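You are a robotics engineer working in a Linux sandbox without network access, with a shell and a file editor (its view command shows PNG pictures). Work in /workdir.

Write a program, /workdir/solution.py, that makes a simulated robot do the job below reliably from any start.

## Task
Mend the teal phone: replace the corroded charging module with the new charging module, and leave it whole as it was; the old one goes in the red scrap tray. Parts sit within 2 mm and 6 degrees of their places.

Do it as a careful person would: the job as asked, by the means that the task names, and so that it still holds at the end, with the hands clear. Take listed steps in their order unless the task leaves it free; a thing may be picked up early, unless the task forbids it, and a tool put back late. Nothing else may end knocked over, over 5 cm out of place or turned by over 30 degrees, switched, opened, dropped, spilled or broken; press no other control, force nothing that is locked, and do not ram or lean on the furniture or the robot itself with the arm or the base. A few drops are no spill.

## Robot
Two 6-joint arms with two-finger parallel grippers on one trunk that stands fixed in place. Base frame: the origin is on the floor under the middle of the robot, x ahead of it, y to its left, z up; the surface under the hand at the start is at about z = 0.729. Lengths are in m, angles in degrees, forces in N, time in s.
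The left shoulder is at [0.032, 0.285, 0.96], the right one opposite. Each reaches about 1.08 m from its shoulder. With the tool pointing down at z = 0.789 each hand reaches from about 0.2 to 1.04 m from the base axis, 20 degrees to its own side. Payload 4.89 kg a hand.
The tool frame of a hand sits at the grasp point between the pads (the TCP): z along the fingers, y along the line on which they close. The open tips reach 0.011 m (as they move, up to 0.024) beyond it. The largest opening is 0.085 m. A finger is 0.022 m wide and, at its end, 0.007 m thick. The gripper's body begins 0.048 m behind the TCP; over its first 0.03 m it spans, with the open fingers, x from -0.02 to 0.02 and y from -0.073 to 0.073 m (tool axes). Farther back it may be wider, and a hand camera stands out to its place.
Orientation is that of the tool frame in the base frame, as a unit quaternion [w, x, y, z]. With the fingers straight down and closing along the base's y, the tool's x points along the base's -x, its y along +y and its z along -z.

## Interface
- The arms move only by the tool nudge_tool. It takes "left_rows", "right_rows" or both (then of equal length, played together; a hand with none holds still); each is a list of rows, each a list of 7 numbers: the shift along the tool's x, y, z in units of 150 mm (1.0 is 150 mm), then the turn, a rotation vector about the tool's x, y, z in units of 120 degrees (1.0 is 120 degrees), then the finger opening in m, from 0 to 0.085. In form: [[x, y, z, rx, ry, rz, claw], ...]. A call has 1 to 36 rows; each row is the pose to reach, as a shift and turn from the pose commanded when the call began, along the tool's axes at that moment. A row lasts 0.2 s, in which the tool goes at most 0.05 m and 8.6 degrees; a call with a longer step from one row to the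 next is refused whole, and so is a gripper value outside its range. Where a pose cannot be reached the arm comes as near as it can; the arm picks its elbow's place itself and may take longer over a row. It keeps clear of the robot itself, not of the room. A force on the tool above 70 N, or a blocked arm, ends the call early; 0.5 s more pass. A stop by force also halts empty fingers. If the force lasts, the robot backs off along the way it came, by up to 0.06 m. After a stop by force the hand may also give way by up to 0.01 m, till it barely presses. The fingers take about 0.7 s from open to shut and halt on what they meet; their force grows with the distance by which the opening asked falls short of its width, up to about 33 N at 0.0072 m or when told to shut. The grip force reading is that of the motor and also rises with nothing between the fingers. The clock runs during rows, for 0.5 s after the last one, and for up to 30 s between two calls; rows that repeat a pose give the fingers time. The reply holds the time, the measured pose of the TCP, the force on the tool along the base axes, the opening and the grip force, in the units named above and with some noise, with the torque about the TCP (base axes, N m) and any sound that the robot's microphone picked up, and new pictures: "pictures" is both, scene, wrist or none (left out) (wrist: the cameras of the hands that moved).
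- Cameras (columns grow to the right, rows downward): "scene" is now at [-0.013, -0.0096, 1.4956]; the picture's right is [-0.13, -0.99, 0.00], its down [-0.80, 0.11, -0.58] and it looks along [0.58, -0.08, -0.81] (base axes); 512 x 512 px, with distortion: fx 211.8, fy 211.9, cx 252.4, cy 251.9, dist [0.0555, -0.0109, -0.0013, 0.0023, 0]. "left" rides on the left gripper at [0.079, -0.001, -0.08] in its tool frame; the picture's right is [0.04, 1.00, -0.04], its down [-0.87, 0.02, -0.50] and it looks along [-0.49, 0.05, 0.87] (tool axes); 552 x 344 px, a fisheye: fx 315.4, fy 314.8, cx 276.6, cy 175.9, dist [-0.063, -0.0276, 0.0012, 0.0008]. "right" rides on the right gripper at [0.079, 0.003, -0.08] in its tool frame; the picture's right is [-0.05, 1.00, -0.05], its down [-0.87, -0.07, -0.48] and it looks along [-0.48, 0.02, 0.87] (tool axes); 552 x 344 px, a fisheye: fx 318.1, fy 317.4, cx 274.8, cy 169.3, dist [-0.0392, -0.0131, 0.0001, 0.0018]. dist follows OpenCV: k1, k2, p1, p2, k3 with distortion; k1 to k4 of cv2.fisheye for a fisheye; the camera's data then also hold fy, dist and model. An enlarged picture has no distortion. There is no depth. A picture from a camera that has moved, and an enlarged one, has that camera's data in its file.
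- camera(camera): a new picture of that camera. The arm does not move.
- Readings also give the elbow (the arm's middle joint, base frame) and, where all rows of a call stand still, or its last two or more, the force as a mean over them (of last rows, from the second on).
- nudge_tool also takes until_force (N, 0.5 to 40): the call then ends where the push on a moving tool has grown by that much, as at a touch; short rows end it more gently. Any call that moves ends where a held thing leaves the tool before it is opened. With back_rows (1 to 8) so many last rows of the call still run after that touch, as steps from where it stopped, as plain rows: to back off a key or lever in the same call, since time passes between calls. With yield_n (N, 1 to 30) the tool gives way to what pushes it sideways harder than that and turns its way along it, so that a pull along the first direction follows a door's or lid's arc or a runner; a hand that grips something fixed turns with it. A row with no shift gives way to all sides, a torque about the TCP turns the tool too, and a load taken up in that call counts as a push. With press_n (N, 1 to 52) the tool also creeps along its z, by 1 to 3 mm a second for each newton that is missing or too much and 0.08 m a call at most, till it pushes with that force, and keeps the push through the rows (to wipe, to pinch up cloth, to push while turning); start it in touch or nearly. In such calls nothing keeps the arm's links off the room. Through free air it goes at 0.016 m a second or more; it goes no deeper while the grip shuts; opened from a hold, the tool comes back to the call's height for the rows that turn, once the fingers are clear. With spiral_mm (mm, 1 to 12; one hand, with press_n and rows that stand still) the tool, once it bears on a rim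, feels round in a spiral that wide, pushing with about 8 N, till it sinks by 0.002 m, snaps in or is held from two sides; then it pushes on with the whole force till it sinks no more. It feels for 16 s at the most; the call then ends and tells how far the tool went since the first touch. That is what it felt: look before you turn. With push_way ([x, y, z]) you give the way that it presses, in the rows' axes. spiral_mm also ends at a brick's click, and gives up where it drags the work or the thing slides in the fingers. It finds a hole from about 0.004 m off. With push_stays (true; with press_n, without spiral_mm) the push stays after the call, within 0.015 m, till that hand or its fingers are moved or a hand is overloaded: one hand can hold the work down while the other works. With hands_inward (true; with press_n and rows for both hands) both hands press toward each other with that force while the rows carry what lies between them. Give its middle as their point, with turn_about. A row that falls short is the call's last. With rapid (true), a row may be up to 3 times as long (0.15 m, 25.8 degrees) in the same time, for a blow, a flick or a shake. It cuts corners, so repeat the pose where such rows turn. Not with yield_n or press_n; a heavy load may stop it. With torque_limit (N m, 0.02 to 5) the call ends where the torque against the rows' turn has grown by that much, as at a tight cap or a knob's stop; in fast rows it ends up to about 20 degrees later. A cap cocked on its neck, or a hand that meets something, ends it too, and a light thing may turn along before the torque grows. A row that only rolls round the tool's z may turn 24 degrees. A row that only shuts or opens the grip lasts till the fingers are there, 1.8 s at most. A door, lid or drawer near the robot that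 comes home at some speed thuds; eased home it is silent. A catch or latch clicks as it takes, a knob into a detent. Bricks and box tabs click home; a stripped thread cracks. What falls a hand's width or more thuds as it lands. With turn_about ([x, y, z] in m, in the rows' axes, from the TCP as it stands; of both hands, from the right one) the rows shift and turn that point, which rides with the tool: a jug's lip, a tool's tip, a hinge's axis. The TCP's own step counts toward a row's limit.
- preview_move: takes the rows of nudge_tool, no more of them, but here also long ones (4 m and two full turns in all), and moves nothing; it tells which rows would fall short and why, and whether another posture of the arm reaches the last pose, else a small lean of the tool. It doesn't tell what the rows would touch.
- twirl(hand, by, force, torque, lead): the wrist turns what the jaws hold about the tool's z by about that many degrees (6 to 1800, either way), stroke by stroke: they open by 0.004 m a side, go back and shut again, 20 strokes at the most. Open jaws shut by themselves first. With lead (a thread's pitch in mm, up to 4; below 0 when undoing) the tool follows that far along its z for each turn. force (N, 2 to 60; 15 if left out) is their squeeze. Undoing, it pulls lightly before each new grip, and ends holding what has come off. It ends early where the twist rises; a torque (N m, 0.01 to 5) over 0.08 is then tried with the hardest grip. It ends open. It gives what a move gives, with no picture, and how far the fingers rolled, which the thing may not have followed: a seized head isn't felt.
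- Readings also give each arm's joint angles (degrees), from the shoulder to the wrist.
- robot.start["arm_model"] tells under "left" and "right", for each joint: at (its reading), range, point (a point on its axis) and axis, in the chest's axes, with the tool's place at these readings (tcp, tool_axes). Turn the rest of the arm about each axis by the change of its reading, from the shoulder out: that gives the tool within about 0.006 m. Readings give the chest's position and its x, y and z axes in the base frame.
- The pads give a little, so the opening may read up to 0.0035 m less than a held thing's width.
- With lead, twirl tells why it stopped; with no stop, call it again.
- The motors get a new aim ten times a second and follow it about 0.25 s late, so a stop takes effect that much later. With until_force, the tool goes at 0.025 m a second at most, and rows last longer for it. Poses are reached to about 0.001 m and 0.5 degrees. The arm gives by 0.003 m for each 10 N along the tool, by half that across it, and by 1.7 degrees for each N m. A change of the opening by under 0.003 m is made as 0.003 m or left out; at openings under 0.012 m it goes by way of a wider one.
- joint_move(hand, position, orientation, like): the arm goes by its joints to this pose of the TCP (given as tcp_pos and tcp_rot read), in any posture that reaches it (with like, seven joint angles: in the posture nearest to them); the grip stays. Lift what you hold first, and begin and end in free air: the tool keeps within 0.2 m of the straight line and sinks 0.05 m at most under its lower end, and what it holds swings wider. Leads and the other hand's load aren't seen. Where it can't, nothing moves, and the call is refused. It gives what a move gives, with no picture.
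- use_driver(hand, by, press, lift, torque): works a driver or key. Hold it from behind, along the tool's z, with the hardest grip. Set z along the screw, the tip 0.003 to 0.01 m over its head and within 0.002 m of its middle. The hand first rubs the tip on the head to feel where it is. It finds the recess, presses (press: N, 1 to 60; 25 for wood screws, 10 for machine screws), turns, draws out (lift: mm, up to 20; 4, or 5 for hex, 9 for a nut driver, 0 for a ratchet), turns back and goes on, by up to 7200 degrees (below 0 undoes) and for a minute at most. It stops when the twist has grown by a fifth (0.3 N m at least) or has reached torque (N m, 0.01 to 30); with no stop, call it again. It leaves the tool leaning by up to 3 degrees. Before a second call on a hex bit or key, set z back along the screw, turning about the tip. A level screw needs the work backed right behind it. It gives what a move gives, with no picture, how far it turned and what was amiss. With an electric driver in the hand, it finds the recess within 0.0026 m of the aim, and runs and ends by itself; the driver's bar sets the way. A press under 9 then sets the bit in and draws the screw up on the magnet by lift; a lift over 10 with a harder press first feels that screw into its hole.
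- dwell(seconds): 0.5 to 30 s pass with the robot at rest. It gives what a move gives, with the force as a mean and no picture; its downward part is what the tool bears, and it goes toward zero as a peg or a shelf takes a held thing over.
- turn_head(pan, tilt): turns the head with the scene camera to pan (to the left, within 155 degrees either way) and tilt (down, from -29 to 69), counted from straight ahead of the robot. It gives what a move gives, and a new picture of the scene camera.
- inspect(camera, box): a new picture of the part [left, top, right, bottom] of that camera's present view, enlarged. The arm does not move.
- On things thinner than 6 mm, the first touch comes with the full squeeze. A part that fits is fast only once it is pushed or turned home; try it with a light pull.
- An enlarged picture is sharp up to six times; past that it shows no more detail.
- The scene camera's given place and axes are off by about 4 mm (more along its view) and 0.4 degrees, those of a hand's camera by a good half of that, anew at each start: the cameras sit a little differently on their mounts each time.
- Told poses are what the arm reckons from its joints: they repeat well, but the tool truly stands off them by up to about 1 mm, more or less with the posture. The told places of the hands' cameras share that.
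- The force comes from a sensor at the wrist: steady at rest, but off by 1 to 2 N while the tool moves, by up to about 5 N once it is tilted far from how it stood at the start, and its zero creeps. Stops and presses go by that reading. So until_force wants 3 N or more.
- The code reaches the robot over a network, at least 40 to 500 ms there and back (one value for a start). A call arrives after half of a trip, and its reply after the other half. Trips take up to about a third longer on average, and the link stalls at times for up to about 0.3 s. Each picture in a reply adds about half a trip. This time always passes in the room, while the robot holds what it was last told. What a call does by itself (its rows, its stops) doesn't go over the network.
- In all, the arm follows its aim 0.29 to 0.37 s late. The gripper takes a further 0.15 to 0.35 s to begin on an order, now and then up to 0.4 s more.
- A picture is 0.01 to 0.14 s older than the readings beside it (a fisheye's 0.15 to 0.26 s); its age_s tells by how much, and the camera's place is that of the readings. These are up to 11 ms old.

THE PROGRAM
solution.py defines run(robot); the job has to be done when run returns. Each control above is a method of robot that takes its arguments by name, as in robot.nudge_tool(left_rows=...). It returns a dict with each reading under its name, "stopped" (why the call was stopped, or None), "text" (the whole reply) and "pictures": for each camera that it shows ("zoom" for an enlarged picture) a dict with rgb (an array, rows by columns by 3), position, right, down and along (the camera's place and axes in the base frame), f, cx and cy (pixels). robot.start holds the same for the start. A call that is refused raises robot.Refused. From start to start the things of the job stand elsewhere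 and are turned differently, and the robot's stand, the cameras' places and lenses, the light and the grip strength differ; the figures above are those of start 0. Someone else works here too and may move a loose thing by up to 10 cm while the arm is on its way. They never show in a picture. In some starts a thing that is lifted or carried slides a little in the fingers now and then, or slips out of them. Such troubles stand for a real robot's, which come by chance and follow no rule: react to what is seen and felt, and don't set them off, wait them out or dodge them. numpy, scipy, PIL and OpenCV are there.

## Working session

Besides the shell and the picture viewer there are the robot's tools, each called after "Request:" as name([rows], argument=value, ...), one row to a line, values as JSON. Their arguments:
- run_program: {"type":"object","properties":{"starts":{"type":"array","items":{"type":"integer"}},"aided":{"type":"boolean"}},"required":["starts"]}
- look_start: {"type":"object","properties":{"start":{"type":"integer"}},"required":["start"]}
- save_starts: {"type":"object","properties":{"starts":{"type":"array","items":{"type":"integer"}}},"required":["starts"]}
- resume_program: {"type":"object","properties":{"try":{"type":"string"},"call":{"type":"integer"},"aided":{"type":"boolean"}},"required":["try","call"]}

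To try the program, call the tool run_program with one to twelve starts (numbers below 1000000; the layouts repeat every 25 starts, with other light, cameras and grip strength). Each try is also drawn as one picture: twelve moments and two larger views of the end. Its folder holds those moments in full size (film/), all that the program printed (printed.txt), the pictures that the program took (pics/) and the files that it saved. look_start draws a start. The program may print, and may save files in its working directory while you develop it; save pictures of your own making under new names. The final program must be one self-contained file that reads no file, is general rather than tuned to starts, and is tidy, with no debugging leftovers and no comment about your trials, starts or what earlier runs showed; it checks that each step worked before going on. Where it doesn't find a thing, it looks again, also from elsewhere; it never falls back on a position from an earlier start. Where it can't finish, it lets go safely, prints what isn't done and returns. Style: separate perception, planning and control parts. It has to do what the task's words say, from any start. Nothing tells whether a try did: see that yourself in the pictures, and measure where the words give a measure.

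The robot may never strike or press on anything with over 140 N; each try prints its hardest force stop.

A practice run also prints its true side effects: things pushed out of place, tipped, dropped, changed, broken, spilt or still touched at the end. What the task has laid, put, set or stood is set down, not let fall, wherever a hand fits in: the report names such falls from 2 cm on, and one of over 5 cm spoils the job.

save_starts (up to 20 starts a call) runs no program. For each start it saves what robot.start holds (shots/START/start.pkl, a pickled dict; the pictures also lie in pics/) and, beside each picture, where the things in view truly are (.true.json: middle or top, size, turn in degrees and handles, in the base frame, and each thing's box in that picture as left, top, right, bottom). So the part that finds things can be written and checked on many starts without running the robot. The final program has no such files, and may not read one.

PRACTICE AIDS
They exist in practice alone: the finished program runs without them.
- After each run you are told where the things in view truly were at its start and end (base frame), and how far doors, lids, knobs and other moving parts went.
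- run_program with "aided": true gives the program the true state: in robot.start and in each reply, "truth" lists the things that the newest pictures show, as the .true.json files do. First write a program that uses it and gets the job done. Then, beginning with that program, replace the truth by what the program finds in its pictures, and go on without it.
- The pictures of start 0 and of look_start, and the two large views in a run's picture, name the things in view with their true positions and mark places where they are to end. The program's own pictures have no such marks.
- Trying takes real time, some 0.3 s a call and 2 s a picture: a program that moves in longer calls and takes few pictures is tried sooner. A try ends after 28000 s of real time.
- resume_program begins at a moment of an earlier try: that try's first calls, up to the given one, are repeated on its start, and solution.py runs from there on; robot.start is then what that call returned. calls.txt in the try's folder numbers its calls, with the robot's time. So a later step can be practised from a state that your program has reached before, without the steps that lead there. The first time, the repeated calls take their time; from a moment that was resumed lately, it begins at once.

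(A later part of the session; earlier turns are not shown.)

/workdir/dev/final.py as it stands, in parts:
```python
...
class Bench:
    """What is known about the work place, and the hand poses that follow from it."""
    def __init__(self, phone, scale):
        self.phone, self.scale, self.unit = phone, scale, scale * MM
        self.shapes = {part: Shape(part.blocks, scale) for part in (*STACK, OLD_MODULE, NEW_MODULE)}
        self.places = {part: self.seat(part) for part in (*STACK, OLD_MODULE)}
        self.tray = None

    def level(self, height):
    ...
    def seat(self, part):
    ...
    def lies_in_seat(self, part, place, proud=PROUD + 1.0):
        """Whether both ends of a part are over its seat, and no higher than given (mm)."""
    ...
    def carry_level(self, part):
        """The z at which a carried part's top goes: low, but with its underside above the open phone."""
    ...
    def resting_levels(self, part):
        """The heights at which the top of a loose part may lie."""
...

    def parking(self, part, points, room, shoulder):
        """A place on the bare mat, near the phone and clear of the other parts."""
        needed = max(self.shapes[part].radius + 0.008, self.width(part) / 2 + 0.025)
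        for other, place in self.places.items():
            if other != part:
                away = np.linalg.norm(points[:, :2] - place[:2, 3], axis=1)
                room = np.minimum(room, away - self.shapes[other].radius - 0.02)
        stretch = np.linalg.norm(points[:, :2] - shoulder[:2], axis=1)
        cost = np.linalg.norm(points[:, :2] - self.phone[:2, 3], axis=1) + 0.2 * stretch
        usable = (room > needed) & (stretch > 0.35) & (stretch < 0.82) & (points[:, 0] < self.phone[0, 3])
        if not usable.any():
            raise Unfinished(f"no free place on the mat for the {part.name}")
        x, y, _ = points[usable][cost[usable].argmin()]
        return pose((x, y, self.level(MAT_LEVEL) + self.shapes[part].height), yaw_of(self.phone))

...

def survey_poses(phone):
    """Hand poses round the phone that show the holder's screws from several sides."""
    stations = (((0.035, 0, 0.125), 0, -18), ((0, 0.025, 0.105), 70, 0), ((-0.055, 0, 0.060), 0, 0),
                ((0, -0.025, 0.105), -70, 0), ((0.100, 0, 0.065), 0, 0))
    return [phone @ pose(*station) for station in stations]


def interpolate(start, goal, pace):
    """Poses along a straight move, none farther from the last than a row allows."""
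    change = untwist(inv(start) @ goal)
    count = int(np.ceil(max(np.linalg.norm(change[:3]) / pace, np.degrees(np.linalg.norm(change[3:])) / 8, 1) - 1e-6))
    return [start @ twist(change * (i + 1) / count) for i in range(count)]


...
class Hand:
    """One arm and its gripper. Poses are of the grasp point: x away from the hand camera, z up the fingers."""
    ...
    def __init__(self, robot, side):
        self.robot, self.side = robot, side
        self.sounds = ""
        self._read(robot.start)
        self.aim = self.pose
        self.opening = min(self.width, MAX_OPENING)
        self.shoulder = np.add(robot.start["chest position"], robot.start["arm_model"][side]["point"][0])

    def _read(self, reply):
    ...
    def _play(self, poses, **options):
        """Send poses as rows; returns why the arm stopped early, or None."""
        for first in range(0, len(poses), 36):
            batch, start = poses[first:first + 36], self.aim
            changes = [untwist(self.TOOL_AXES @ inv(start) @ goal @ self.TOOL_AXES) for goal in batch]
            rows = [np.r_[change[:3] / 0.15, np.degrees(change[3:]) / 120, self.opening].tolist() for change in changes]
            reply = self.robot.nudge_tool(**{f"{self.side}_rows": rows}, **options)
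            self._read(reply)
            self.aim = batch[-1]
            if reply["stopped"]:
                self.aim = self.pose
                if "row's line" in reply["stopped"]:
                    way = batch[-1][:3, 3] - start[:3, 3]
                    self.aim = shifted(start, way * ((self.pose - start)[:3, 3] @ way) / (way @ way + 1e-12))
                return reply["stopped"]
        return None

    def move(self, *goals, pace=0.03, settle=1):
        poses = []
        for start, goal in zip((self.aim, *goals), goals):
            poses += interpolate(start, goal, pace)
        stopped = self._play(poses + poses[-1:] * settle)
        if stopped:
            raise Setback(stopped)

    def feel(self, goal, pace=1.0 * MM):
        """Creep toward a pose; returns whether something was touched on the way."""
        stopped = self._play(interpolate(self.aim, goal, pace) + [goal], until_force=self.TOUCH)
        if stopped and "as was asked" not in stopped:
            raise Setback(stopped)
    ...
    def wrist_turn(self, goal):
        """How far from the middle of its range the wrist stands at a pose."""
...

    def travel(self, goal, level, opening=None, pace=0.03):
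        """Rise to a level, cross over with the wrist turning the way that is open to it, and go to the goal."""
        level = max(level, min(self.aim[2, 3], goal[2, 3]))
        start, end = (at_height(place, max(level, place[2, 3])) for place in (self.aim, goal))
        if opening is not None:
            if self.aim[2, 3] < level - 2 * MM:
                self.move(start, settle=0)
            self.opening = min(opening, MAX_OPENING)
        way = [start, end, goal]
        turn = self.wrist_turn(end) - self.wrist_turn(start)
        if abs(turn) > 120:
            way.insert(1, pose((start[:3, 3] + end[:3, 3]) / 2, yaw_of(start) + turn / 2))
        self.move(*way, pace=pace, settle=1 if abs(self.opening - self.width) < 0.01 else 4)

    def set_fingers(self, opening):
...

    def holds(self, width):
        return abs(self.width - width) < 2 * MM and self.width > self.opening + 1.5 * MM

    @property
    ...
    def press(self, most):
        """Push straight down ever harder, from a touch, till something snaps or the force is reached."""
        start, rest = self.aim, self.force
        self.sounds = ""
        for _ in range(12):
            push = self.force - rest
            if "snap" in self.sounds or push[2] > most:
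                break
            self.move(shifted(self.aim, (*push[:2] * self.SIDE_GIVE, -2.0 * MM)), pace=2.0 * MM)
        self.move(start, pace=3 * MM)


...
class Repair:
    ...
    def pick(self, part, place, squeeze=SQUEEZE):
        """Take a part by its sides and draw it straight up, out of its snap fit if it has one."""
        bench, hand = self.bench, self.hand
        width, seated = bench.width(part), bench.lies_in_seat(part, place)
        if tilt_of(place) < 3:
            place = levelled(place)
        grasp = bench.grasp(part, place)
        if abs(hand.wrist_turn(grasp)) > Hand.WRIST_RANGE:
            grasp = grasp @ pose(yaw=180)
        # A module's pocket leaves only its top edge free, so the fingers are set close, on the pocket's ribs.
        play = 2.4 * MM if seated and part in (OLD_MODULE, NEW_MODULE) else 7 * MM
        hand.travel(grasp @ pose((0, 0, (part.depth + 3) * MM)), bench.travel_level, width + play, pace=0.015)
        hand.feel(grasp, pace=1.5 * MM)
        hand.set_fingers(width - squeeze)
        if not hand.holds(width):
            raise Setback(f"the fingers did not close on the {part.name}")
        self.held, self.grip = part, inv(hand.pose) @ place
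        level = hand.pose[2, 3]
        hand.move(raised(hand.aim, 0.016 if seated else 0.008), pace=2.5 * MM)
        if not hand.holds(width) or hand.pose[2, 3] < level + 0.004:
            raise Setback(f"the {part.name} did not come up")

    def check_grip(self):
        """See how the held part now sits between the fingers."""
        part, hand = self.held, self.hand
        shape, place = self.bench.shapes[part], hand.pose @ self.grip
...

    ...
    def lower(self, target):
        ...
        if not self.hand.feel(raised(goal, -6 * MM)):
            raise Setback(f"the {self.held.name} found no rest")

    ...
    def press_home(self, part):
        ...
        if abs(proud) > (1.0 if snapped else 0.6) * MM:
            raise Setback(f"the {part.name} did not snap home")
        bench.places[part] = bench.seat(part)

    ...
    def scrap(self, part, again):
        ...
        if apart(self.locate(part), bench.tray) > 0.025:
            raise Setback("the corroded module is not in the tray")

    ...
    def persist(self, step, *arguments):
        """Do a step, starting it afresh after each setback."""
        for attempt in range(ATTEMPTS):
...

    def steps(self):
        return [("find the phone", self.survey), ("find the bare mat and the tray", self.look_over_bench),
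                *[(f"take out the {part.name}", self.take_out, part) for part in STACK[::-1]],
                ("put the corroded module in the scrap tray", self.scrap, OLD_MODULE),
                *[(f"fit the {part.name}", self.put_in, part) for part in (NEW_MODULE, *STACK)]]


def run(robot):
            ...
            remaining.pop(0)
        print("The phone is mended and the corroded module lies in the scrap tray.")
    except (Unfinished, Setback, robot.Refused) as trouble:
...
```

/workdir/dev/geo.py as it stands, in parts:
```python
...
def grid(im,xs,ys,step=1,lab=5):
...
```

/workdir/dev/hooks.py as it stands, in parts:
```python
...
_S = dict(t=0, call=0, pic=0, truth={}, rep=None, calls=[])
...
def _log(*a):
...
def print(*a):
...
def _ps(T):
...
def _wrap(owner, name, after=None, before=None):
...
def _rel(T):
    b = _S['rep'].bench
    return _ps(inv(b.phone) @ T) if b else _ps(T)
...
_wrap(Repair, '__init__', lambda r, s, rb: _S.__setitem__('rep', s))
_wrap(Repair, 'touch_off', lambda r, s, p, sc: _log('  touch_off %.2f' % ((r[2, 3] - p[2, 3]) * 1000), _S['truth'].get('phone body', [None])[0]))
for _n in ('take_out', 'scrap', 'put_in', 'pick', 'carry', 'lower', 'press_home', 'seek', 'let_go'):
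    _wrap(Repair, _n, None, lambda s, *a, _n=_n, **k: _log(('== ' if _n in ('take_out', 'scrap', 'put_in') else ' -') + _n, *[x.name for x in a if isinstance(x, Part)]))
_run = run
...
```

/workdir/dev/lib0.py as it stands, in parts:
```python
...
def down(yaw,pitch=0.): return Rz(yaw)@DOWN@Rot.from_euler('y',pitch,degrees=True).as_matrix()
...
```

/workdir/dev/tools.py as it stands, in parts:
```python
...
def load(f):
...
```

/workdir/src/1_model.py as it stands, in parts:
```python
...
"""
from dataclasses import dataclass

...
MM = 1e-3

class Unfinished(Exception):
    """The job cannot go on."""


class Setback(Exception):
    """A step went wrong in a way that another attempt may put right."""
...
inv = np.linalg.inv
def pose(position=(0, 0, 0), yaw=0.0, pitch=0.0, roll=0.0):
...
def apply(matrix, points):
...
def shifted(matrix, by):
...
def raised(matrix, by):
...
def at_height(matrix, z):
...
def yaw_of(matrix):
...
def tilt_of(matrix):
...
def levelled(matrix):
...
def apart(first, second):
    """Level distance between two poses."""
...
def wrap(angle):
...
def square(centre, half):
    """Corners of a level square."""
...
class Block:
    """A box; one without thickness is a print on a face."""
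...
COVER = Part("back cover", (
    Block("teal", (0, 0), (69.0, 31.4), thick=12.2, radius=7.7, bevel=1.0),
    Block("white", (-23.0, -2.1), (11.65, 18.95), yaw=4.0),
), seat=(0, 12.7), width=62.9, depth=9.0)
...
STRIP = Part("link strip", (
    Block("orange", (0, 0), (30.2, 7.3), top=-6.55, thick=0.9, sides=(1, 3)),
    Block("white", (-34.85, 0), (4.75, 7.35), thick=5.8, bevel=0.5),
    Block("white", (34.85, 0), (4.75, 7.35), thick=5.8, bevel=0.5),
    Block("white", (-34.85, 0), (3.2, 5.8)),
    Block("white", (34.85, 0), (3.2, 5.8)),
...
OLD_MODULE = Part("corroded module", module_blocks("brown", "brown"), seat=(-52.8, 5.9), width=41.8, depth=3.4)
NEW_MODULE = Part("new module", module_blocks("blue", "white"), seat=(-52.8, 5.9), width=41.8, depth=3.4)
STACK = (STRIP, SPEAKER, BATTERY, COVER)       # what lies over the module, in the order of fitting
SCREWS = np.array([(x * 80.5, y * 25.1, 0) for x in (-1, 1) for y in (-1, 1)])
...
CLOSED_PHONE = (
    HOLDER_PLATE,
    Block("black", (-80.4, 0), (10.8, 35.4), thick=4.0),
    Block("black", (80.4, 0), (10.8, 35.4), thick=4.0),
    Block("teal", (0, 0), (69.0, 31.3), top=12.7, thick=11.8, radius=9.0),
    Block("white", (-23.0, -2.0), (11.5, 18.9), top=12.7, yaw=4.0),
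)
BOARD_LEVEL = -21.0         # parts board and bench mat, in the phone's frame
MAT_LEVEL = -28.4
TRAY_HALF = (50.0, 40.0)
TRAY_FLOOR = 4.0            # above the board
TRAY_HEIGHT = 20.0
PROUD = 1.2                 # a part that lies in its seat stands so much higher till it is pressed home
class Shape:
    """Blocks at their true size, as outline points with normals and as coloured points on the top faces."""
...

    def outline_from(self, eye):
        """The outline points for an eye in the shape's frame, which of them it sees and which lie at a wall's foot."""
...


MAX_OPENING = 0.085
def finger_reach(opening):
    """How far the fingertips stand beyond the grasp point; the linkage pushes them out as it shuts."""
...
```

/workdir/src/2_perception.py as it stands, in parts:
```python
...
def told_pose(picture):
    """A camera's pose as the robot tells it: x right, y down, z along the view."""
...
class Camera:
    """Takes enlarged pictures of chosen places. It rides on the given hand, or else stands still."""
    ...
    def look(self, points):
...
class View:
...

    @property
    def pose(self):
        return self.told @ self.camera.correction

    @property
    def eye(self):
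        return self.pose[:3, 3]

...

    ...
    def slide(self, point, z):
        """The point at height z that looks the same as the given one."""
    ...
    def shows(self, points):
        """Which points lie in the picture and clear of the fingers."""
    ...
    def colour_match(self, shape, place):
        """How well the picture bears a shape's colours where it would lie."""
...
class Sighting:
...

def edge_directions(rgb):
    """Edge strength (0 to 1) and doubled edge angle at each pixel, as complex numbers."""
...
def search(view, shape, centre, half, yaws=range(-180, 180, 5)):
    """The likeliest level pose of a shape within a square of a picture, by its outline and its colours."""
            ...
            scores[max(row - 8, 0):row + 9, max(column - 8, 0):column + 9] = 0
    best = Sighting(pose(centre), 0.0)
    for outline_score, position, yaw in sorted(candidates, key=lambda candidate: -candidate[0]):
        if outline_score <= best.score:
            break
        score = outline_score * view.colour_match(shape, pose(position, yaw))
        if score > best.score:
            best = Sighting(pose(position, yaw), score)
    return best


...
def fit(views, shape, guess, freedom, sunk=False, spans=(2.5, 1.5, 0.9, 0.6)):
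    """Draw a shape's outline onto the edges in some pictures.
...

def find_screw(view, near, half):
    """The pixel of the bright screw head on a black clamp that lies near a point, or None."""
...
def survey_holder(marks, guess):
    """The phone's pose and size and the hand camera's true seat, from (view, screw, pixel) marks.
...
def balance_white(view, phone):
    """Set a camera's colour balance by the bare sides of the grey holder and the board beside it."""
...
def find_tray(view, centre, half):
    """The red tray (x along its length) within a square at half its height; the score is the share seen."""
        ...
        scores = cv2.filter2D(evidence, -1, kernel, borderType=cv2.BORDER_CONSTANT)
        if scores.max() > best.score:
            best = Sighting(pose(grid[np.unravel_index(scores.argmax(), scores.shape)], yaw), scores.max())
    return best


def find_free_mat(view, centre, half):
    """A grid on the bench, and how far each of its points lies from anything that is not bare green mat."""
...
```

View /tmp/o.png

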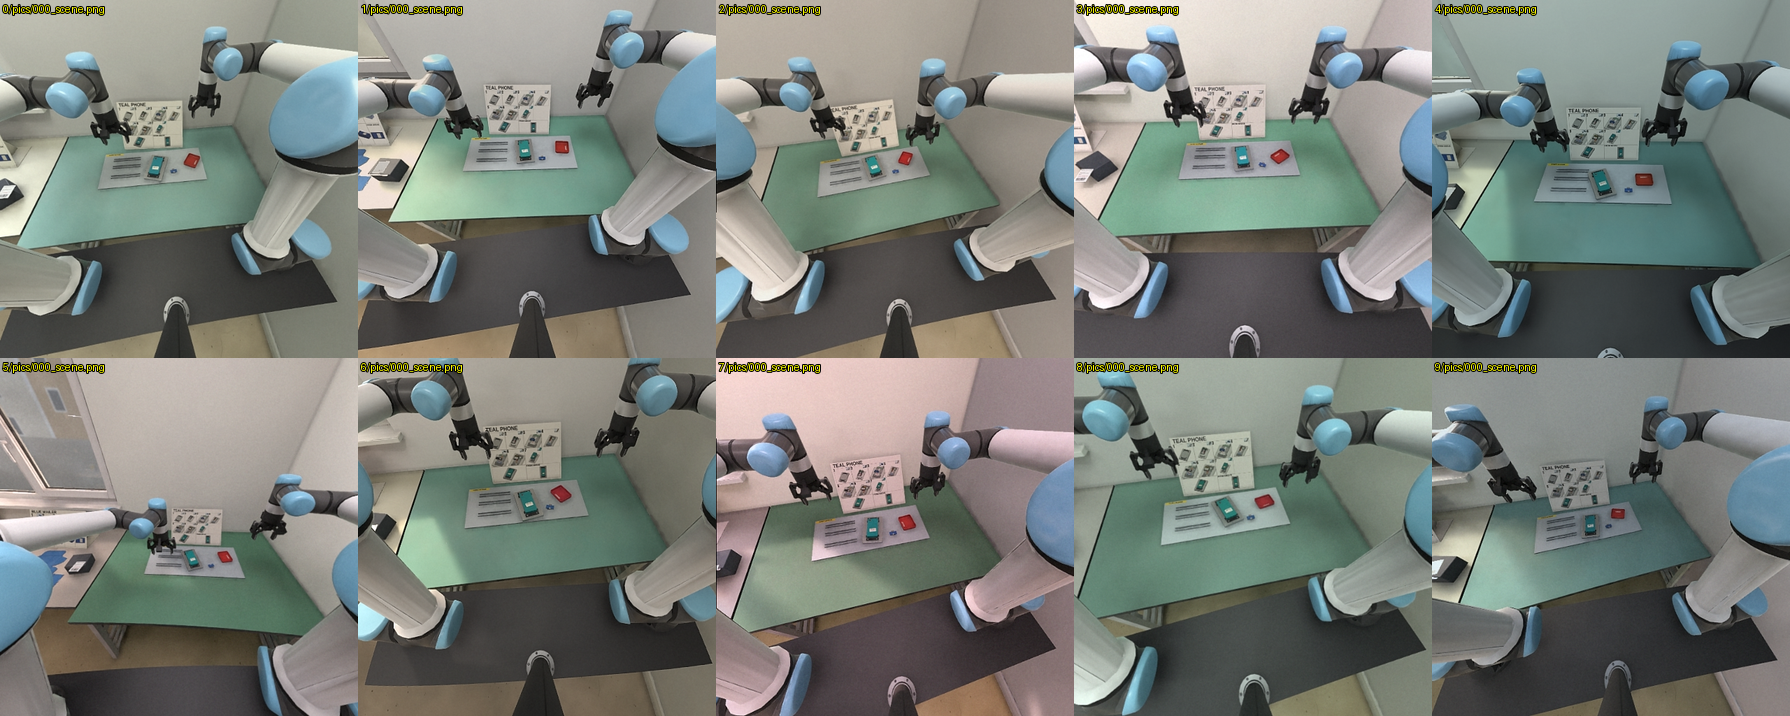

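```bash
cd /workdir && git init -q 2>/dev/null; cat > .gitignore <<'EOF'
runs/
shots/
start*/
__pycache__/
*.png
EOF
git add -A >/dev/null 2>&1; git -c user.name=a -c user.email=a@b commit -qm "before job rewrite" ; 
python3 - <<'EOF'
p='/workdir/src/3_planning.py'; s=open(p).read()
s=s.replace('''        self.places = {part: self.seat(part) for part in (*STACK, OLD_MODULE)}
        self.tray = None
''','''        self.fitted = {*STACK, OLD_MODULE}
        self.places = {part: self.seat(part) for part in self.fitted}
        self.tray = self.mat_points = self.mat_room = None
''')
a=s.index('    def parking('); b=s.index('def survey_poses')
s=s[:a]+'''    def room_beside(self, place, radius):
        return np.linalg.norm(self.mat_points[:, :2] - place[:2, 3], axis=1) - radius

    def keep_off(self, place):
        """Note that something lies on the mat at a place."""
        self.mat_room = np.minimum(self.mat_room, self.room_beside(place, 0.04))

    def parking(self, part, shoulder, yaw):
        """A place on the bare mat, near the phone and clear of the other parts."""
        points = self.mat_points
        needed = max(self.shapes[part].radius + 0.008, self.width(part) / 2 + 0.025)
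        room = np.min([self.mat_room] + [self.room_beside(place, self.shapes[other].radius + 0.02)
                                         for other, place in self.places.items() if other != part], axis=0)
        stretch = np.linalg.norm(points[:, :2] - shoulder[:2], axis=1)
        cost = np.linalg.norm(points[:, :2] - self.phone[:2, 3], axis=1) + 0.2 * stretch
        usable = (room > needed) & (stretch > 0.35) & (stretch < 0.82) & (points[:, 0] < self.phone[0, 3])
        if not usable.any():
            raise Setback(f"no free place on the mat for the {part.name}")
        x, y, _ = points[usable][cost[usable].argmin()]
        return pose((x, y, self.level(MAT_LEVEL) + self.shapes[part].height), yaw_of(self.phone) + yaw)

    def scrap_place(self):
        """Where the old module goes in the tray, with the fingers opening along the tray's length."""
        yaw = wrap(2 * (yaw_of(self.tray) + 90)) / 2
        z = self.level(BOARD_LEVEL + TRAY_FLOOR) + self.shapes[OLD_MODULE].height
        return pose((*self.tray[:2, 3], z), yaw)

    def at_tray_height(self, place):
        return self.level(MAT_LEVEL + TRAY_FLOOR) < place[2, 3] < self.level(BOARD_LEVEL + TRAY_HEIGHT)

    def within_tray(self, place):
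        offset = np.abs(inv(self.tray) @ place)[:2, 3] / MM
        return (offset < np.subtract(TRAY_HALF, 12)).all()


'''+s[b:]
open(p,'w').write(s)

p='/workdir/src/4_control.py'; s=open(p).read()
s=s.replace('''        self.sounds = ""
        self._read(robot.start)''','''        self.sounds = ""
        self.loaded = False
        self._read(robot.start)''')
s=s.replace('''        stopped = self._play(poses + poses[-1:] * settle)
        if stopped:
''','''        stopped = self._play(poses + poses[-1:] * settle)
        if stopped and "left the tool" in stopped and not self.loaded:
            # Empty fingers that spring back after a hard push feel to the robot like a lost load.
            stopped = self._play(interpolate(self.aim, goals[0], pace))
            if not stopped and goals[1:]:
                self.move(*goals[1:], pace=pace, settle=settle)
        if stopped:
''')
s=s.replace('''    def holds(self, width):
        return abs(self.width - width) < 2 * MM and self.width > self.opening + 1.5 * MM
''','''    @property
    def squeezes(self):
        return self.width > self.opening + 1.5 * MM

    def holds(self, width):
        return self.squeezes and abs(self.width - width) < 2 * MM
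''')
s=s.replace('''        self.sounds = ""
        for _ in range(12):''','''        for _ in range(14):''')
s=s.replace('''        self.move(start, pace=3 * MM)''','''        self.move(raised(start, 2 * MM), pace=3 * MM)''')
open(p,'w').write(s)
EOF
git mv src/5_job.py src/6_job.py
cat > src/5_scout.py <<'EOF'
# ======================================================================================================
# Looking round: perception for which the head or the hand has to move
# ======================================================================================================

WORK_AREA = np.array([0.62, -0.03, 0.757])      # middle of the hands' reach, at about the holder's height
FOUND = 0.6                                     # score at which a close look counts


class Scout:
    def __init__(self, robot, hand):
        self.robot, self.hand = robot, hand
        self.wrist = Camera(robot, hand.side, robot.start["pictures"][hand.side], hand)
        self.scene = Camera(robot, "scene", robot.start["pictures"]["scene"])
        self.bench = None

    def stand_back(self):
        """Raise the hand out of the head camera's way."""
        self.hand.travel(pose((0.58, -0.30, 1.06)), max(self.hand.aim[2, 3], 0.86))

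    def face(self, point):
        x, y, z = point - self.scene.mount[:3, 3]
        reply = self.robot.turn_head(pan=float(np.degrees(np.arctan2(y, x))),
                                     tilt=float(min(np.degrees(np.arctan2(-z, np.hypot(x, y))), 65)))
        self.scene.mount = told_pose(reply["pictures"]["scene"])

    # ---- the phone

    def find_phone(self):
        shapes = [Shape(CLOSED_PHONE, scale) for scale in (0.96, 1.01)]
        self.stand_back()
        for aside in (0.0, 0.25, -0.25):
            centre = WORK_AREA + (0, aside, 0)
            self.face(centre)
            view = self.scene.look(square(centre, 0.27))
            sighting = best(search(view, shape, centre, 0.22) for shape in shapes)
            if sighting.score > 0.2:
                balance_white(view, sighting.pose)
                return sighting.pose
        raise Setback("the phone is not to be seen")

    def measure_phone(self, phone):
        """Look at the holder's screws from several sides, which also shows how the hand camera truly sits."""
        marks, scale, miss = [], 1.0, np.inf
        self.wrist.correction = np.eye(4)
        for index, station in enumerate(SURVEY_STATIONS):
            self.hand.travel(phone @ station, phone[2, 3] + 0.06, opening=0.012)
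            view = self.wrist.look(apply(phone, SCREWS * (1.3, 2.4, 0) * MM))
            if index == 0:
                phone = best(search(view, Shape(CLOSED_PHONE), view.slide(phone[:3, 3], phone[2, 3] + lift), 0.03,
                                    yaw_of(phone) + np.arange(-8, 9)) for lift in np.arange(-0.024, 0.025, 0.006)).pose
                balance_white(view, phone)
            for screw in SCREWS:
                near = apply(phone, screw * scale * MM)
                pixel = find_screw(view, near, 0.012) if view.shows(near[None])[0] else None
                if pixel is not None:
                    marks.append((view, screw, pixel))
            if len(marks) >= 3:
                phone, scale, self.wrist.correction, miss = survey_holder(marks, phone)
        if len(marks) < 9 or miss > 0.3:
            raise Setback("the holder's screws were not seen clearly")
        return phone, scale

    def touch_off(self, phone, scale):
        """Touch the cover to tie the camera's heights to the fingertips."""
        top = phone @ pose((0, 0, COVER.seat[1] * scale * MM + finger_reach(0.02)))
        self.hand.travel(raised(top, 6 * MM), top[2, 3] + 0.015, opening=0.02)
        if not self.hand.feel(raised(top, -7 * MM)):
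            raise Setback("the cover was not felt where it was seen")
        error = self.hand.pose[2, 3] - top[2, 3]
        self.hand.move(raised(top, 0.015))
        self.wrist.correction = shifted(self.wrist.correction, self.wrist.mount[2, :3] * error)
        return raised(phone, error)

    def survey(self):
        phone, scale = self.measure_phone(self.find_phone())
        self.bench = Bench(self.touch_off(phone, scale), scale)
        return self.bench

    # ---- the mat and the tray

    def look_over_bench(self):
        """Find the bare mat and the scrap tray with the head camera, turning the head if need be."""
        bench = self.bench
        self.stand_back()
        for aside in (0.0, -0.25, 0.25):
            centre = at_height(shifted(bench.phone, (-0.1, aside - 0.08, 0)), bench.level(MAT_LEVEL))[:3, 3]
            if aside:
                self.face(centre)
            view = self.scene.look(square(centre, 0.33))
            if not aside:
                bench.mat_points, bench.mat_room = find_free_mat(view, centre, 0.36)
            tray = find_tray(view, np.r_[centre[:2], bench.level(BOARD_LEVEL + TRAY_HEIGHT / 2)], 0.42)
            if tray.score > 0.5:
                bench.tray = tray.pose
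                return
        raise Setback("the scrap tray is not to be seen")

    def tray_below(self, near):
        """Look for the tray round a place with the hand camera; returns whether it is there."""
        centre = np.r_[near[:2, 3], self.bench.level(BOARD_LEVEL + TRAY_HEIGHT / 2)]
        tray = find_tray(self.wrist.look(square(centre, 0.09)), centre, 0.16)
        self.bench.tray = tray.pose if tray.score > 0.25 else None
        return self.bench.tray is not None

    def lies_in_tray(self, place):
        bench = self.bench
        if not bench.at_tray_height(place):
            return False
        self.hand.travel(self.viewpoint(OLD_MODULE, place, 0.085), bench.travel_level, MAX_OPENING)
        return self.tray_below(place) and bench.within_tray(place)

    # ---- the parts

    def viewpoint(self, part, place, height):
        hover = self.bench.hover(part, place, height)
        return hover if self.hand.can_turn_to(hover) else hover @ pose(yaw=180)

    def look_closely(self, part, place, margin):
        shape = self.bench.shapes[part]
        self.hand.travel(self.viewpoint(part, place, 0.025), self.bench.travel_level, self.bench.width(part) + 0.012)
        return self.wrist.look(apply(place, shape.surround(margin)))

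    def confirm(self, part, place):
        """The exact pose of a part that lies within a few millimetres of a place, or None."""
        view = self.look_closely(part, place, 0.008)
        sighting = fit([view], self.bench.shapes[part], place, (3, 3, 1, 1.5, 1.5, 4),
                       sunk=self.bench.lies_in_seat(part, place))
        return sighting.pose if sighting.score > FOUND + 0.1 else None

    def seek(self, part, near):
        """The pose of a part that lies in any way within a few centimetres of a place, or None."""
        bench, shape = self.bench, self.bench.shapes[part]
        near = pose(near[:3, 3], yaw_of(bench.phone))
        self.hand.travel(self.viewpoint(part, near, 0.085), bench.travel_level, MAX_OPENING)
        wide = self.wrist.look(square(near[:3, 3], shape.radius / 2 + 0.065))
        rough = recognise(wide, shape, near[:3, 3], 0.055, bench.resting_levels(part))
        if rough.score < FOUND / 2:
            return None
        close = self.look_closely(part, rough.pose, 0.012)
        sighting = fit([wide, close], shape, rough.pose, (4, 4, 4, 6, 6, 4), sunk=bench.lies_in_seat(part, rough.pose))
        return sighting.pose if sighting.score > FOUND else None

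    def scan_for(self, part):
        """Likely places of a part anywhere round the phone, as the head camera sees them."""
        shape, doubtful = self.bench.shapes[part], []
        for x, y in ((-0.03, -0.11), (-0.03, 0.11), (-0.25, -0.11), (-0.25, 0.11), (-0.03, -0.33), (-0.25, -0.33),
                     (0.1, -0.2), (0.1, 0.02), (-0.14, 0.3)):
            self.stand_back()
            centre = np.r_[self.bench.phone[:2, 3] + (x, y), self.bench.level(BOARD_LEVEL) + shape.height]
            sighting = search(self.scene.look(square(centre, 0.125 + shape.radius / 2)), shape, centre, 0.125)
            if sighting.score > 0.45:
                yield sighting.pose
            else:
                doubtful.append(sighting)
        for sighting in sorted(doubtful, key=lambda s: -s.score)[:3]:
            yield sighting.pose

    def locate(self, part):
        """Find a part: where it was left, else near there, else anywhere on the bench."""
        last, found = self.bench.places.get(part), None
        if last is not None:
            found = self.confirm(part, last)
            if found is None:
                found = self.seek(part, last)
        if found is None:
            sought = (self.seek(part, near) for near in self.scan_for(part))
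            found = next((place for place in sought if place is not None), None)
        if found is None:
            raise Setback(f"the {part.name} is not to be seen")
        if part == STRIP and abs(yaw_of(inv(last) @ found)) > 90:
            found = found @ pose(yaw=180)       # its ends look alike: keep it the way round that it was
        self.bench.places[part] = found if tilt_of(found) > 2 else levelled(found)
        return self.bench.places[part]

    def in_fingers(self, part, grip):
        """How a held part sits in the hand's frame, given how it last did, or None."""
        shape, hand = self.bench.shapes[part], self.hand
        view = self.wrist.look(apply(hand.pose @ grip, shape.surround(0.012)))
        freedom = (3, 0.7, 2, 1, 4, 1.5)
        sighting = fit([view], shape, hand.pose @ grip, freedom)
        if sighting.score < 0.85:
            tips = pose((0, 0, -finger_reach(hand.width)))
            slides = [tips @ pose((x * MM, 0, 0), pitch=pitch) @ inv(tips)
                      for x in range(-9, 10, 3) for pitch in (0, -8, 8, -18, 18)]
            sighting = best([sighting] + [fit([view], shape, hand.pose @ slide @ grip, freedom) for slide in slides])
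        return inv(hand.pose) @ sighting.pose if sighting.score > FOUND else None


EOF
cat > src/6_job.py <<'EOF'
# ======================================================================================================
# The job
# ======================================================================================================

ATTEMPTS = 6
SQUEEZE = 5.0 * MM          # how far the opening asked falls short of a held part's width
HARD_SQUEEZE = 8.0 * MM


class Repair:
    def __init__(self, robot):
        self.hand, self.idle_hand = Hand(robot, "right"), Hand(robot, "left")
        self.scout = Scout(robot, self.hand)
        self.bench = None
        self.held = self.grip = None        # the part in the fingers, and its pose in the hand's frame
        self.stubborn = set()               # fitted parts that a gentle grip has not pulled free

    # ---- handling parts

    def grasp(self, part, place):
        """Close the fingers on the sides of a part."""
        bench, hand = self.bench, self.hand
        width, grasp = bench.width(part), bench.grasp(part, place)
        if not hand.can_turn_to(grasp):
            grasp = grasp @ pose(yaw=180)
        # A module's pocket leaves only its top edge free, so the fingers are set close, on the pocket's ribs.
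        play = 2.4 * MM if part in (OLD_MODULE, NEW_MODULE) and bench.lies_in_seat(part, place) else 7 * MM
        hand.travel(grasp @ pose((0, 0, (part.depth + 3) * MM)), bench.travel_level, width + play, pace=0.015)
        hand.feel(grasp, pace=1.5 * MM)
        if hand.pose[2, 3] > grasp[2, 3] + (part.depth - 1.2) * MM:
            raise Setback(f"the fingers do not get down beside the {part.name}")
        hand.set_fingers(width - (HARD_SQUEEZE if part in self.stubborn else SQUEEZE))
        if not hand.holds(width):
            raise Setback(f"the fingers did not close on the {part.name}")
        self.held, self.grip, hand.loaded = part, inv(hand.pose) @ place, True

    def pull(self, then=()):
        """Draw the held part straight up out of its snap fit, and go on to any poses given."""
        part, hand = self.held, self.hand
        stroke = 0.026 if part in self.stubborn else 0.016
        self.stubborn.add(part)
        hand.sounds = ""
        try:
            hand.move(raised(hand.aim, stroke), *then, pace=3 * MM)
        finally:
            if "pop" in hand.sounds:
                self.bench.fitted.remove(part)
                self.stubborn.remove(part)
        if part in self.bench.fitted:
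            raise Setback(f"the {part.name} did not come free")

    def pick(self, part, place):
        self.grasp(part, place)
        if part in self.bench.fitted:
            self.pull()
        else:
            self.hand.move(raised(self.hand.aim, 0.008), pace=3 * MM, settle=0)

    def check_grip(self):
        """See how the held part now sits between the fingers."""
        if not self.hand.holds(self.bench.width(self.held)):
            raise Setback(f"the {self.held.name} has left the fingers")
        grip = self.scout.in_fingers(self.held, self.grip)
        if grip is None:
            raise Setback(f"the {self.held.name} has shifted in the fingers")
        self.grip = grip

    def carry(self, target):
        """Bring the held part over a place, level and just high enough."""
        level = self.bench.carry_level(self.held)
        start, goal = (at_height(levelled(place), level) @ inv(self.grip)
                       for place in (self.hand.aim @ self.grip, target))
        if tilt_of(inv(self.hand.aim) @ start) > 3:
            self.hand.move(at_height(self.hand.aim, start[2, 3]), start, pace=0.012, settle=0)
        self.hand.travel(goal, goal[2, 3], pace=0.022)

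    def lower(self, target):
        """Lower the held part till it rests; returns how far above the place that is."""
        hand, goal = self.hand, target @ inv(self.grip)
        hand.move(at_height(goal, hand.aim[2, 3]), pace=0.012, settle=0)
        if not hand.feel(raised(goal, 4 * MM), pace=3.5 * MM) and not hand.feel(raised(goal, -12 * MM)):
            raise Setback(f"the {self.held.name} found no rest")
        return hand.pose[2, 3] - goal[2, 3]

    def release(self):
        bench, part, hand = self.bench, self.held, self.hand
        bench.places[part] = bench.seat(part) if part in bench.fitted else hand.pose @ self.grip
        self.held, hand.loaded = None, False
        hand.set_fingers(bench.width(part) + 6 * MM)
        hand.move(at_height(hand.aim, max(bench.travel_level, hand.aim[2, 3] + 0.012)), pace=0.012, settle=0)

    def park(self, yaw=0.0, checked=True):
        """Lay the held part on the bare mat."""
        spot = self.bench.parking(self.held, self.hand.shoulder, yaw)
        self.carry(spot)
        if checked:
            self.check_grip()
        if self.lower(spot) > 3 * MM and checked:
            self.bench.keep_off(spot)
            raise Setback("something lies on the mat where the part was to go")
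        self.release()

    def let_go(self):
        """After a setback: lay down what is still held, or note where it was lost, and lift the hand clear."""
        hand = self.hand
        if self.held and hand.squeezes:
            try:
                hand.move(hand.pose)
                if self.held not in self.bench.fitted:
                    self.park(checked=False)
            except Setback:
                if self.held and hand.squeezes:
                    hand.feel(at_height(hand.aim, self.bench.level(MAT_LEVEL)), pace=2 * MM)
        if self.held:
            self.release()
        elif not self.bench or hand.aim[2, 3] < self.bench.travel_level - MM:
            hand.set_fingers(hand.width + 6 * MM if hand.squeezes else hand.opening)
            hand.move(raised(hand.pose, 0.02), pace=0.012)

    def feel_top(self, home):
        """How far above its fitted height the fingertips meet a part."""
        self.hand.feel(raised(home, -4 * MM))
        return self.hand.pose[2, 3] - home[2, 3]

    def press_home(self, part):
        """Press a part that lies in its seat till it snaps; returns whether it is felt to have gone down."""
        bench, hand = self.bench, self.hand
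        opening = part.press_opening * bench.unit
        home = bench.seat(part) @ pose((0, 0, finger_reach(opening)), part.press_yaw)
        hand.travel(raised(home, 6 * MM), bench.travel_level, opening)
        hand.sounds = ""
        proud = self.feel_top(home)
        if proud < (PROUD + 1.5) * MM:
            hand.press(most=48)
            proud = self.feel_top(home)
        hand.move(at_height(home, bench.travel_level), settle=0)
        if "snap" in hand.sounds or abs(proud) < 0.5 * MM:
            bench.fitted.add(part)
            bench.places[part] = bench.seat(part)
        return part in bench.fitted and abs(proud) < PROUD * MM

    # ---- the steps

    def survey(self):
        self.idle_hand.travel(pose((0.42, 0.46, 1.08)), 1.0, pace=0.045)
        self.bench = self.scout.survey()

    def take_out(self, part):
        self.pick(part, self.scout.locate(part))
        self.park()

    def loosen(self, part):
        """Pull a module free and leave it in its pocket: it then rests higher, which gives a safer hold."""
        if part in self.bench.fitted:
            self.grasp(part, self.scout.locate(part))
            self.pull(then=[raised(self.hand.pose, PROUD * MM)])
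            self.release()

    def scrap(self, part):
        bench, scout = self.bench, self.scout
        if scout.lies_in_tray(scout.locate(part)):
            return
        if bench.tray is None:
            scout.look_over_bench()
            scout.locate(part)
        self.pick(part, bench.places[part])
        for _ in range(3):
            expected = bench.tray
            self.carry(bench.scrap_place())
            if not scout.tray_below(expected):
                raise Setback("the scrap tray is no longer where it stood")
            if apart(bench.tray, expected) < 0.012:
                break
        self.check_grip()
        if self.lower(bench.scrap_place()) > 6 * MM:
            bench.tray = None
            raise Setback("the corroded module does not get down into the tray")
        self.release()
        if not scout.lies_in_tray(scout.locate(part)):
            raise Setback("the corroded module is not in the tray")

    def put_in(self, part):
        bench, scout = self.bench, self.scout
        if not bench.lies_in_seat(part, scout.locate(part)):
            self.pick(part, bench.places[part])
            if abs(yaw_of(self.grip)) > 90:
                # The wrist cannot turn it right round in one go.
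                self.park(yaw=90)
                self.pick(part, scout.locate(part))
            self.carry(bench.seat(part))
            self.check_grip()
            if tilt_of(self.grip) > 6:
                raise Setback(f"the {part.name} has tipped in the fingers")
            if self.lower(raised(bench.seat(part), PROUD * MM)) > 2.5 * MM:
                raise Setback(f"the {part.name} does not get down into its seat")
            self.release()
            if not bench.lies_in_seat(part, scout.locate(part)):
                raise Setback(f"the {part.name} does not lie in its seat")
        if not self.press_home(part):
            self.pick(part, scout.locate(part))
            raise Setback(f"the {part.name} did not snap home")

    def steps(self):
        return [("find the phone", self.survey),
                ("find the bare mat and the scrap tray", self.scout.look_over_bench),
                *[(f"take out the {part.name}", self.take_out, part) for part in STACK[::-1]],
                ("pull the corroded module free", self.loosen, OLD_MODULE),
                ("put the corroded module in the scrap tray", self.scrap, OLD_MODULE),
                *[(f"fit the {part.name}", self.put_in, part) for part in (NEW_MODULE, *STACK)],
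                ("see that the corroded module is still in the tray", self.scrap, OLD_MODULE)]

    def persist(self, step, *arguments):
        """Do a step, starting it afresh after each setback."""
        for attempts_left in reversed(range(ATTEMPTS)):
            try:
                return step(*arguments)
            except Setback as setback:
                if not attempts_left:
                    raise
                print(f"Trying again: {setback}")
            with suppress(Setback):
                self.let_go()


def run(robot):
    repair = Repair(robot)
    remaining = repair.steps()
    try:
        while remaining:
            repair.persist(*remaining[0][1:])
            remaining.pop(0)
        print("The phone is mended and the corroded module lies in the scrap tray.")
    except Setback as setback:
        print(f"Stopped: {setback}. Not done: {'; '.join(step[0] for step in remaining)}.")
    with suppress(Setback):
        repair.let_go()
        repair.scout.stand_back()
EOF
python3 - <<'EOF'
p='/workdir/src/1_model.py'; s=open(p).read()
s=s.replace('''class Unfinished(Exception):
    """The job cannot go on."""


''','')
s=s.replace('from dataclasses import dataclass','from contextlib import suppress\nfrom dataclasses import dataclass')
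s=s.replace('''    def outline_from(self, eye):''','''    def surround(self, margin):
        """Points round the shape, about a margin outside it."""
        return self.points + margin * self.normals

    def outline_from(self, eye):''')
s=s.replace('''    Block("teal", (0, 0), (69.0, 31.3), top=12.7, thick=11.8, radius=9.0),
    Block("white", (-23.0, -2.0), (11.5, 18.9), top=12.7, yaw=4.0),
''','''    *(replace(block, top=COVER.seat[1]) for block in COVER.blocks),
''').replace('import dataclass','import dataclass, replace')
open(p,'w').write(s)
p='/workdir/src/2_perception.py'; s=open(p).read()
s=s.replace('''def edge_directions(rgb):''','''def best(sightings):
    return max(sightings, key=lambda sighting: sighting.score)


def edge_directions(rgb):''')
s=s.replace('''    best = Sighting(pose(centre), 0.0)
    for outline_score, position, yaw in sorted(candidates, key=lambda candidate: -candidate[0]):
        if outline_score <= best.score:
            break
        score = outline_score * view.colour_match(shape, pose(position, yaw))
        if score > best.score:
            best = Sighting(pose(position, yaw), score)
    return best
''','''    found = Sighting(pose(centre), 0.0)
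    for outline_score, position, yaw in sorted(candidates, key=lambda candidate: -candidate[0]):
        if outline_score <= found.score:
            break
        place = pose(position, yaw)
        found = best([found, Sighting(place, outline_score * view.colour_match(shape, place))])
    return found
''')
s=s.replace('''    best = Sighting(pose(centre), 0.0)
    for yaw in range(-90, 90, 5):''','''    sightings = []
    for yaw in range(-90, 90, 5):''')
s=s.replace('''        if scores.max() > best.score:
            best = Sighting(pose(grid[np.unravel_index(scores.argmax(), scores.shape)], yaw), scores.max())
    return best
''','''        sightings.append(Sighting(pose(grid[np.unravel_index(scores.argmax(), scores.shape)], yaw), scores.max()))
    return best(sightings)
''')
s=s.replace('''def find_screw(''','''def recognise(view, shape, near, half, levels):
    """The likeliest pose of a shape that lies within a square round a point, at about one of some heights."""
    starts = [search(view, shape, view.slide(near, z), half).pose for z in levels]
    return best(fit([view], shape, start, (6, 6, 10, 10, 10, 6)) for start in starts)


def find_screw(''')
open(p,'w').write(s)
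p='/workdir/src/3_planning.py'; s=open(p).read()
a=s.index('def survey_poses'); b=s.index('def interpolate')
s=s[:a]+'''# Hand poses in the phone's frame that show the holder's screws from several sides.
SURVEY_STATIONS = (pose((0.035, 0, 0.125), pitch=-18), pose((0, 0.025, 0.105), yaw=70), pose((-0.055, 0, 0.060)),
                   pose((0, -0.025, 0.105), yaw=-70), pose((0.100, 0, 0.065)))


'''+s[b:]
open(p,'w').write(s)
p='/workdir/src/4_control.py'; s=open(p).read()
s=s.replace('''    def travel(self''','''    def can_turn_to(self, goal):
        return abs(self.wrist_turn(goal)) < self.WRIST_RANGE

    def travel(self''')
s=s.replace('''            reply = self.robot.nudge_tool(**{f"{self.side}_rows": rows}, **options)
''','''            try:
                reply = self.robot.nudge_tool(**{f"{self.side}_rows": rows}, **options)
            except self.robot.Refused as refusal:
                raise Setback(f"a move was refused: {refusal}") from refusal
''')
open(p,'w').write(s)
p='/workdir/dev/hooks.py'; s=open(p).read()
s=s.replace("_wrap(Repair, 'touch_off'","_wrap(Scout, 'touch_off'")
s=s.replace('''for _n in ('take_out', 'scrap', 'put_in', 'pick', 'carry', 'lower', 'press_home', 'seek', 'let_go'):
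    _wrap(Repair, _n, None, lambda s, *a, _n=_n, **k: _log(('== ' if _n in ('take_out', 'scrap', 'put_in') else ' -') + _n, *[x.name for x in a if isinstance(x, Part)]))''',
'''for _n in ('take_out', 'scrap', 'loosen', 'put_in', 'grasp', 'carry', 'lower', 'press_home', 'seek', 'scan_for', 'let_go'):
    _wrap(Repair if hasattr(Repair, _n) else Scout, _n, None, lambda s, *a, _n=_n, **k: _log(('== ' if _n in ('take_out', 'scrap', 'put_in', 'loosen') else ' -') + _n, *[x.name for x in a if isinstance(x, Part)]))
_wrap(Repair, 'lower', lambda r, *a: _log('  rest %.1f' % (r * 1000)))
_wrap(Repair, 'feel_top', lambda r, *a: _log('  proud %.1f' % (r * 1000)))
_wrap(Scout, 'in_fingers', lambda r, s, p, g: _log('  slide', p.name, _ps(inv(g) @ r) if r is not None else None))
_wrap(None, 'find_screw', lambda r, v, n, h: r is None and _log('  no screw', v.id, n * 1000))
def _leaflet(r, s):
    t = _S['truth'].get('port repair leaflet')
    if t and not _S.get('leaf'): _S['leaf'] = 1; s.scene.look(np.array(t[0]['centre']) + [[0.05, .2, .13], [-.1, -.2, -.13], [-.1, .2, -.13]]); _log('  leaflet', _S['pic'])
_wrap(Scout, 'look_over_bench', _leaflet)''')
s=s.replace("b = _S['rep'].bench","b = _S['rep'].scout.bench")
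open(p,'w').write(s)
EOF
sed -i 's/\[1-5\]/[1-6]/' build.sh; ./build.sh dev; python3 -m pyflakes dev/final.py 2>&1 | head
```

```text
python3.13: No module named pyflakes
bash: git: command not found
bash: git: command not found
```

Request:
run_program(starts=[1,4,5,7], aided=true)

```text
start 1: the program ran to its end; ended at 445 s after 254 calls; force stops 0; side effects: none; picture: runs/016_start1/film.png
truly, at the start (base frame, m): phone body middle [0.671, -0.045, 0.765], turned -90.0 degrees; charging module middle [0.6, -0.148, 0.752], turned -95.0 degrees; teal back cover middle [0.671, -0.045, 0.769], turned -90.0 degrees; scrap top [0.671, -0.291, 0.746], turned 170.0 degrees; red scrap tray middle [0.671, -0.291, 0.752], turned 170.0 degrees; port repair parts board middle [0.673, -0.022, 0.742], turned -95.0 degrees; phone holder middle [0.671, -0.045, 0.752], turned -90.0 degrees
truly, at the end (base frame, m): phone body middle [0.671, -0.045, 0.765], turned -90.0 degrees; charging module middle [0.624, -0.046, 0.766], turned -90.0 degrees; teal back cover middle [0.671, -0.045, 0.769], turned -90.0 degrees; corroded charging module middle [0.671, -0.299, 0.748], turned -180.0 degrees; scrap top [0.671, -0.291, 0.746], turned 170.0 degrees; red scrap tray middle [0.671, -0.291, 0.752], turned 170.0 degrees; phone holder middle [0.671, -0.045, 0.752], turned -90.0 degrees; port repair parts board middle [0.673, -0.022, 0.742], turned -95.0 degrees; label feeder middle [0.594, 0.719, 0.772], turned -101.0 degrees
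Trying again: stopped in row 5 (right hand): the held thing left the tool; the commanded pose is now the measured one
Trying again: stopped in row 9 (right hand): the held thing left the tool; the commanded pose is now the measured one
The phone is mended and the corroded module lies in the scrap tray.

start 4: the program ran to its end; ended at 164 s after 90 calls; force stops 0; side effects: none; picture: runs/016_start4/film.png
truly, at the start (base frame, m): phone body middle [0.61, 0.043, 0.766], turned -72.0 degrees; charging module middle [0.564, -0.101, 0.753], turned -92.0 degrees; teal back cover middle [0.61, 0.043, 0.769], turned -72.0 degrees; scrap top [0.632, -0.192, 0.747], turned -91.0 degrees; phone holder middle [0.61, 0.043, 0.753], turned -72.0 degrees; port repair parts board middle [0.629, 0.031, 0.743], turned -92.0 degrees; red scrap tray middle [0.632, -0.192, 0.753], turned -91.0 degrees; port repair leaflet middle [0.902, 0.029, 0.868], turned -91.0 degrees
truly, at the end (base frame, m): phone body middle [0.61, 0.043, 0.766], turned -72.0 degrees; charging module middle [0.564, -0.101, 0.753], turned -92.0 degrees; link strip middle [0.609, 0.043, 0.768], turned -72.0 degrees; speaker box middle [0.562, 0.027, 0.769], turned -72.0 degrees; flat battery middle [0.557, 0.101, 0.757], turned -88.0 degrees; teal back cover middle [0.397, 0.008, 0.741], turned -72.0 degrees; corroded charging module middle [0.566, 0.029, 0.767], turned -72.0 degrees; scrap top [0.632, -0.192, 0.747], turned -91.0 degrees; red scrap tray middle [0.632, -0.192, 0.753], turned -91.0 degrees
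Trying again: stopped in row 6 (right hand): the held thing left the tool; the commanded pose is now the measured one
Trying again: the fingers do not get down beside the battery
Trying again: the fingers do not get down beside the battery
Trying again: the fingers do not get down beside the battery
Trying again: the fingers do not get down beside the battery
Stopped: the fingers do not get down beside the battery. Not done: take out the battery; take out the speaker box; take out the link strip; pull the c

start 5: the program ran to its end; ended at 222 s after 122 calls; force stops 0; side effects: none; picture: runs/016_start5/film.png
truly, at the start (base frame, m): phone body middle [0.729, -0.086, 0.751], turned -75.0 degrees; charging module middle [0.664, -0.222, 0.738], turned 105.0 degrees; teal back cover middle [0.729, -0.086, 0.754], turned -75.0 degrees; scrap top [0.751, -0.34, 0.732], turned -171.0 degrees; phone holder middle [0.729, -0.086, 0.738], turned -75.0 degrees; port repair parts board middle [0.738, -0.101, 0.728], turned -94.0 degrees; red scrap tray middle [0.751, -0.34, 0.738], turned -171.0 degrees
truly, at the end (base frame, m): phone body middle [0.729, -0.086, 0.751], turned -75.0 degrees; charging module middle [0.664, -0.222, 0.738], turned 105.0 degrees; link strip middle [0.44, -0.22, 0.724], turned -75.0 degrees; speaker box middle [0.533, -0.245, 0.725], turned -75.0 degrees; flat battery middle [0.554, 0.032, 0.724], turned -75.0 degrees; teal back cover middle [0.516, -0.103, 0.727], turned -75.0 degrees; corroded charging module middle [0.685, -0.098, 0.752], turned -75.0 degrees; scrap top [0.751, -0.34, 0.732], turned -171.0 degrees; red scrap tray middle [0.751, -0.34, 0.738], turned -171.0 degrees; phone holder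 middle [0.729, -0.086, 0.738], turned -75.0 degrees; port repair parts board middle [0.738, -0.101, 0.728], turned -94.0 degrees
Trying again: the fingers did not close on the corroded module
Trying again: the fingers did not close on the corroded module
Trying again: the fingers did not close on the corroded module
Trying again: the fingers did not close on the corroded module
Trying again: the fingers did not close on the corroded module
Stopped: the fingers did not close on the corroded module. Not done: pull the corroded module free; put the corroded module in the scrap tray; fit the

start 7: the program ran to its end; ended at 449 s after 236 calls; force stops 0; side effects: none; picture: runs/016_start7/film.png
truly, at the start (base frame, m): phone body middle [0.644, -0.036, 0.755], turned -102.0 degrees; charging module middle [0.589, -0.144, 0.741], turned -93.0 degrees; teal back cover middle [0.644, -0.036, 0.758], turned -102.0 degrees; scrap top [0.641, -0.247, 0.735], turned 4.0 degrees; red scrap tray middle [0.641, -0.247, 0.741], turned 4.0 degrees; phone holder middle [0.644, -0.036, 0.742], turned -102.0 degrees; port repair parts board middle [0.658, -0.02, 0.732], turned -93.0 degrees
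truly, at the end (base frame, m): phone body middle [0.644, -0.036, 0.755], turned -102.0 degrees; charging module middle [0.597, -0.026, 0.756], turned -102.0 degrees; teal back cover middle [0.644, -0.036, 0.758], turned -102.0 degrees; corroded charging module middle [0.642, -0.245, 0.737], turned 180.0 degrees; scrap top [0.642, -0.247, 0.735], turned 4.0 degrees; red scrap tray middle [0.642, -0.247, 0.741], turned 4.0 degrees; phone holder middle [0.644, -0.036, 0.742], turned -102.0 degrees; port repair parts board middle [0.658, -0.02, 0.732], turned -93.0 degrees
Trying again: stopped in row 6 (right hand): the held thing left the tool; the commanded pose is now the measured one
The phone is mended and the corroded module lies in the scrap tray.
```

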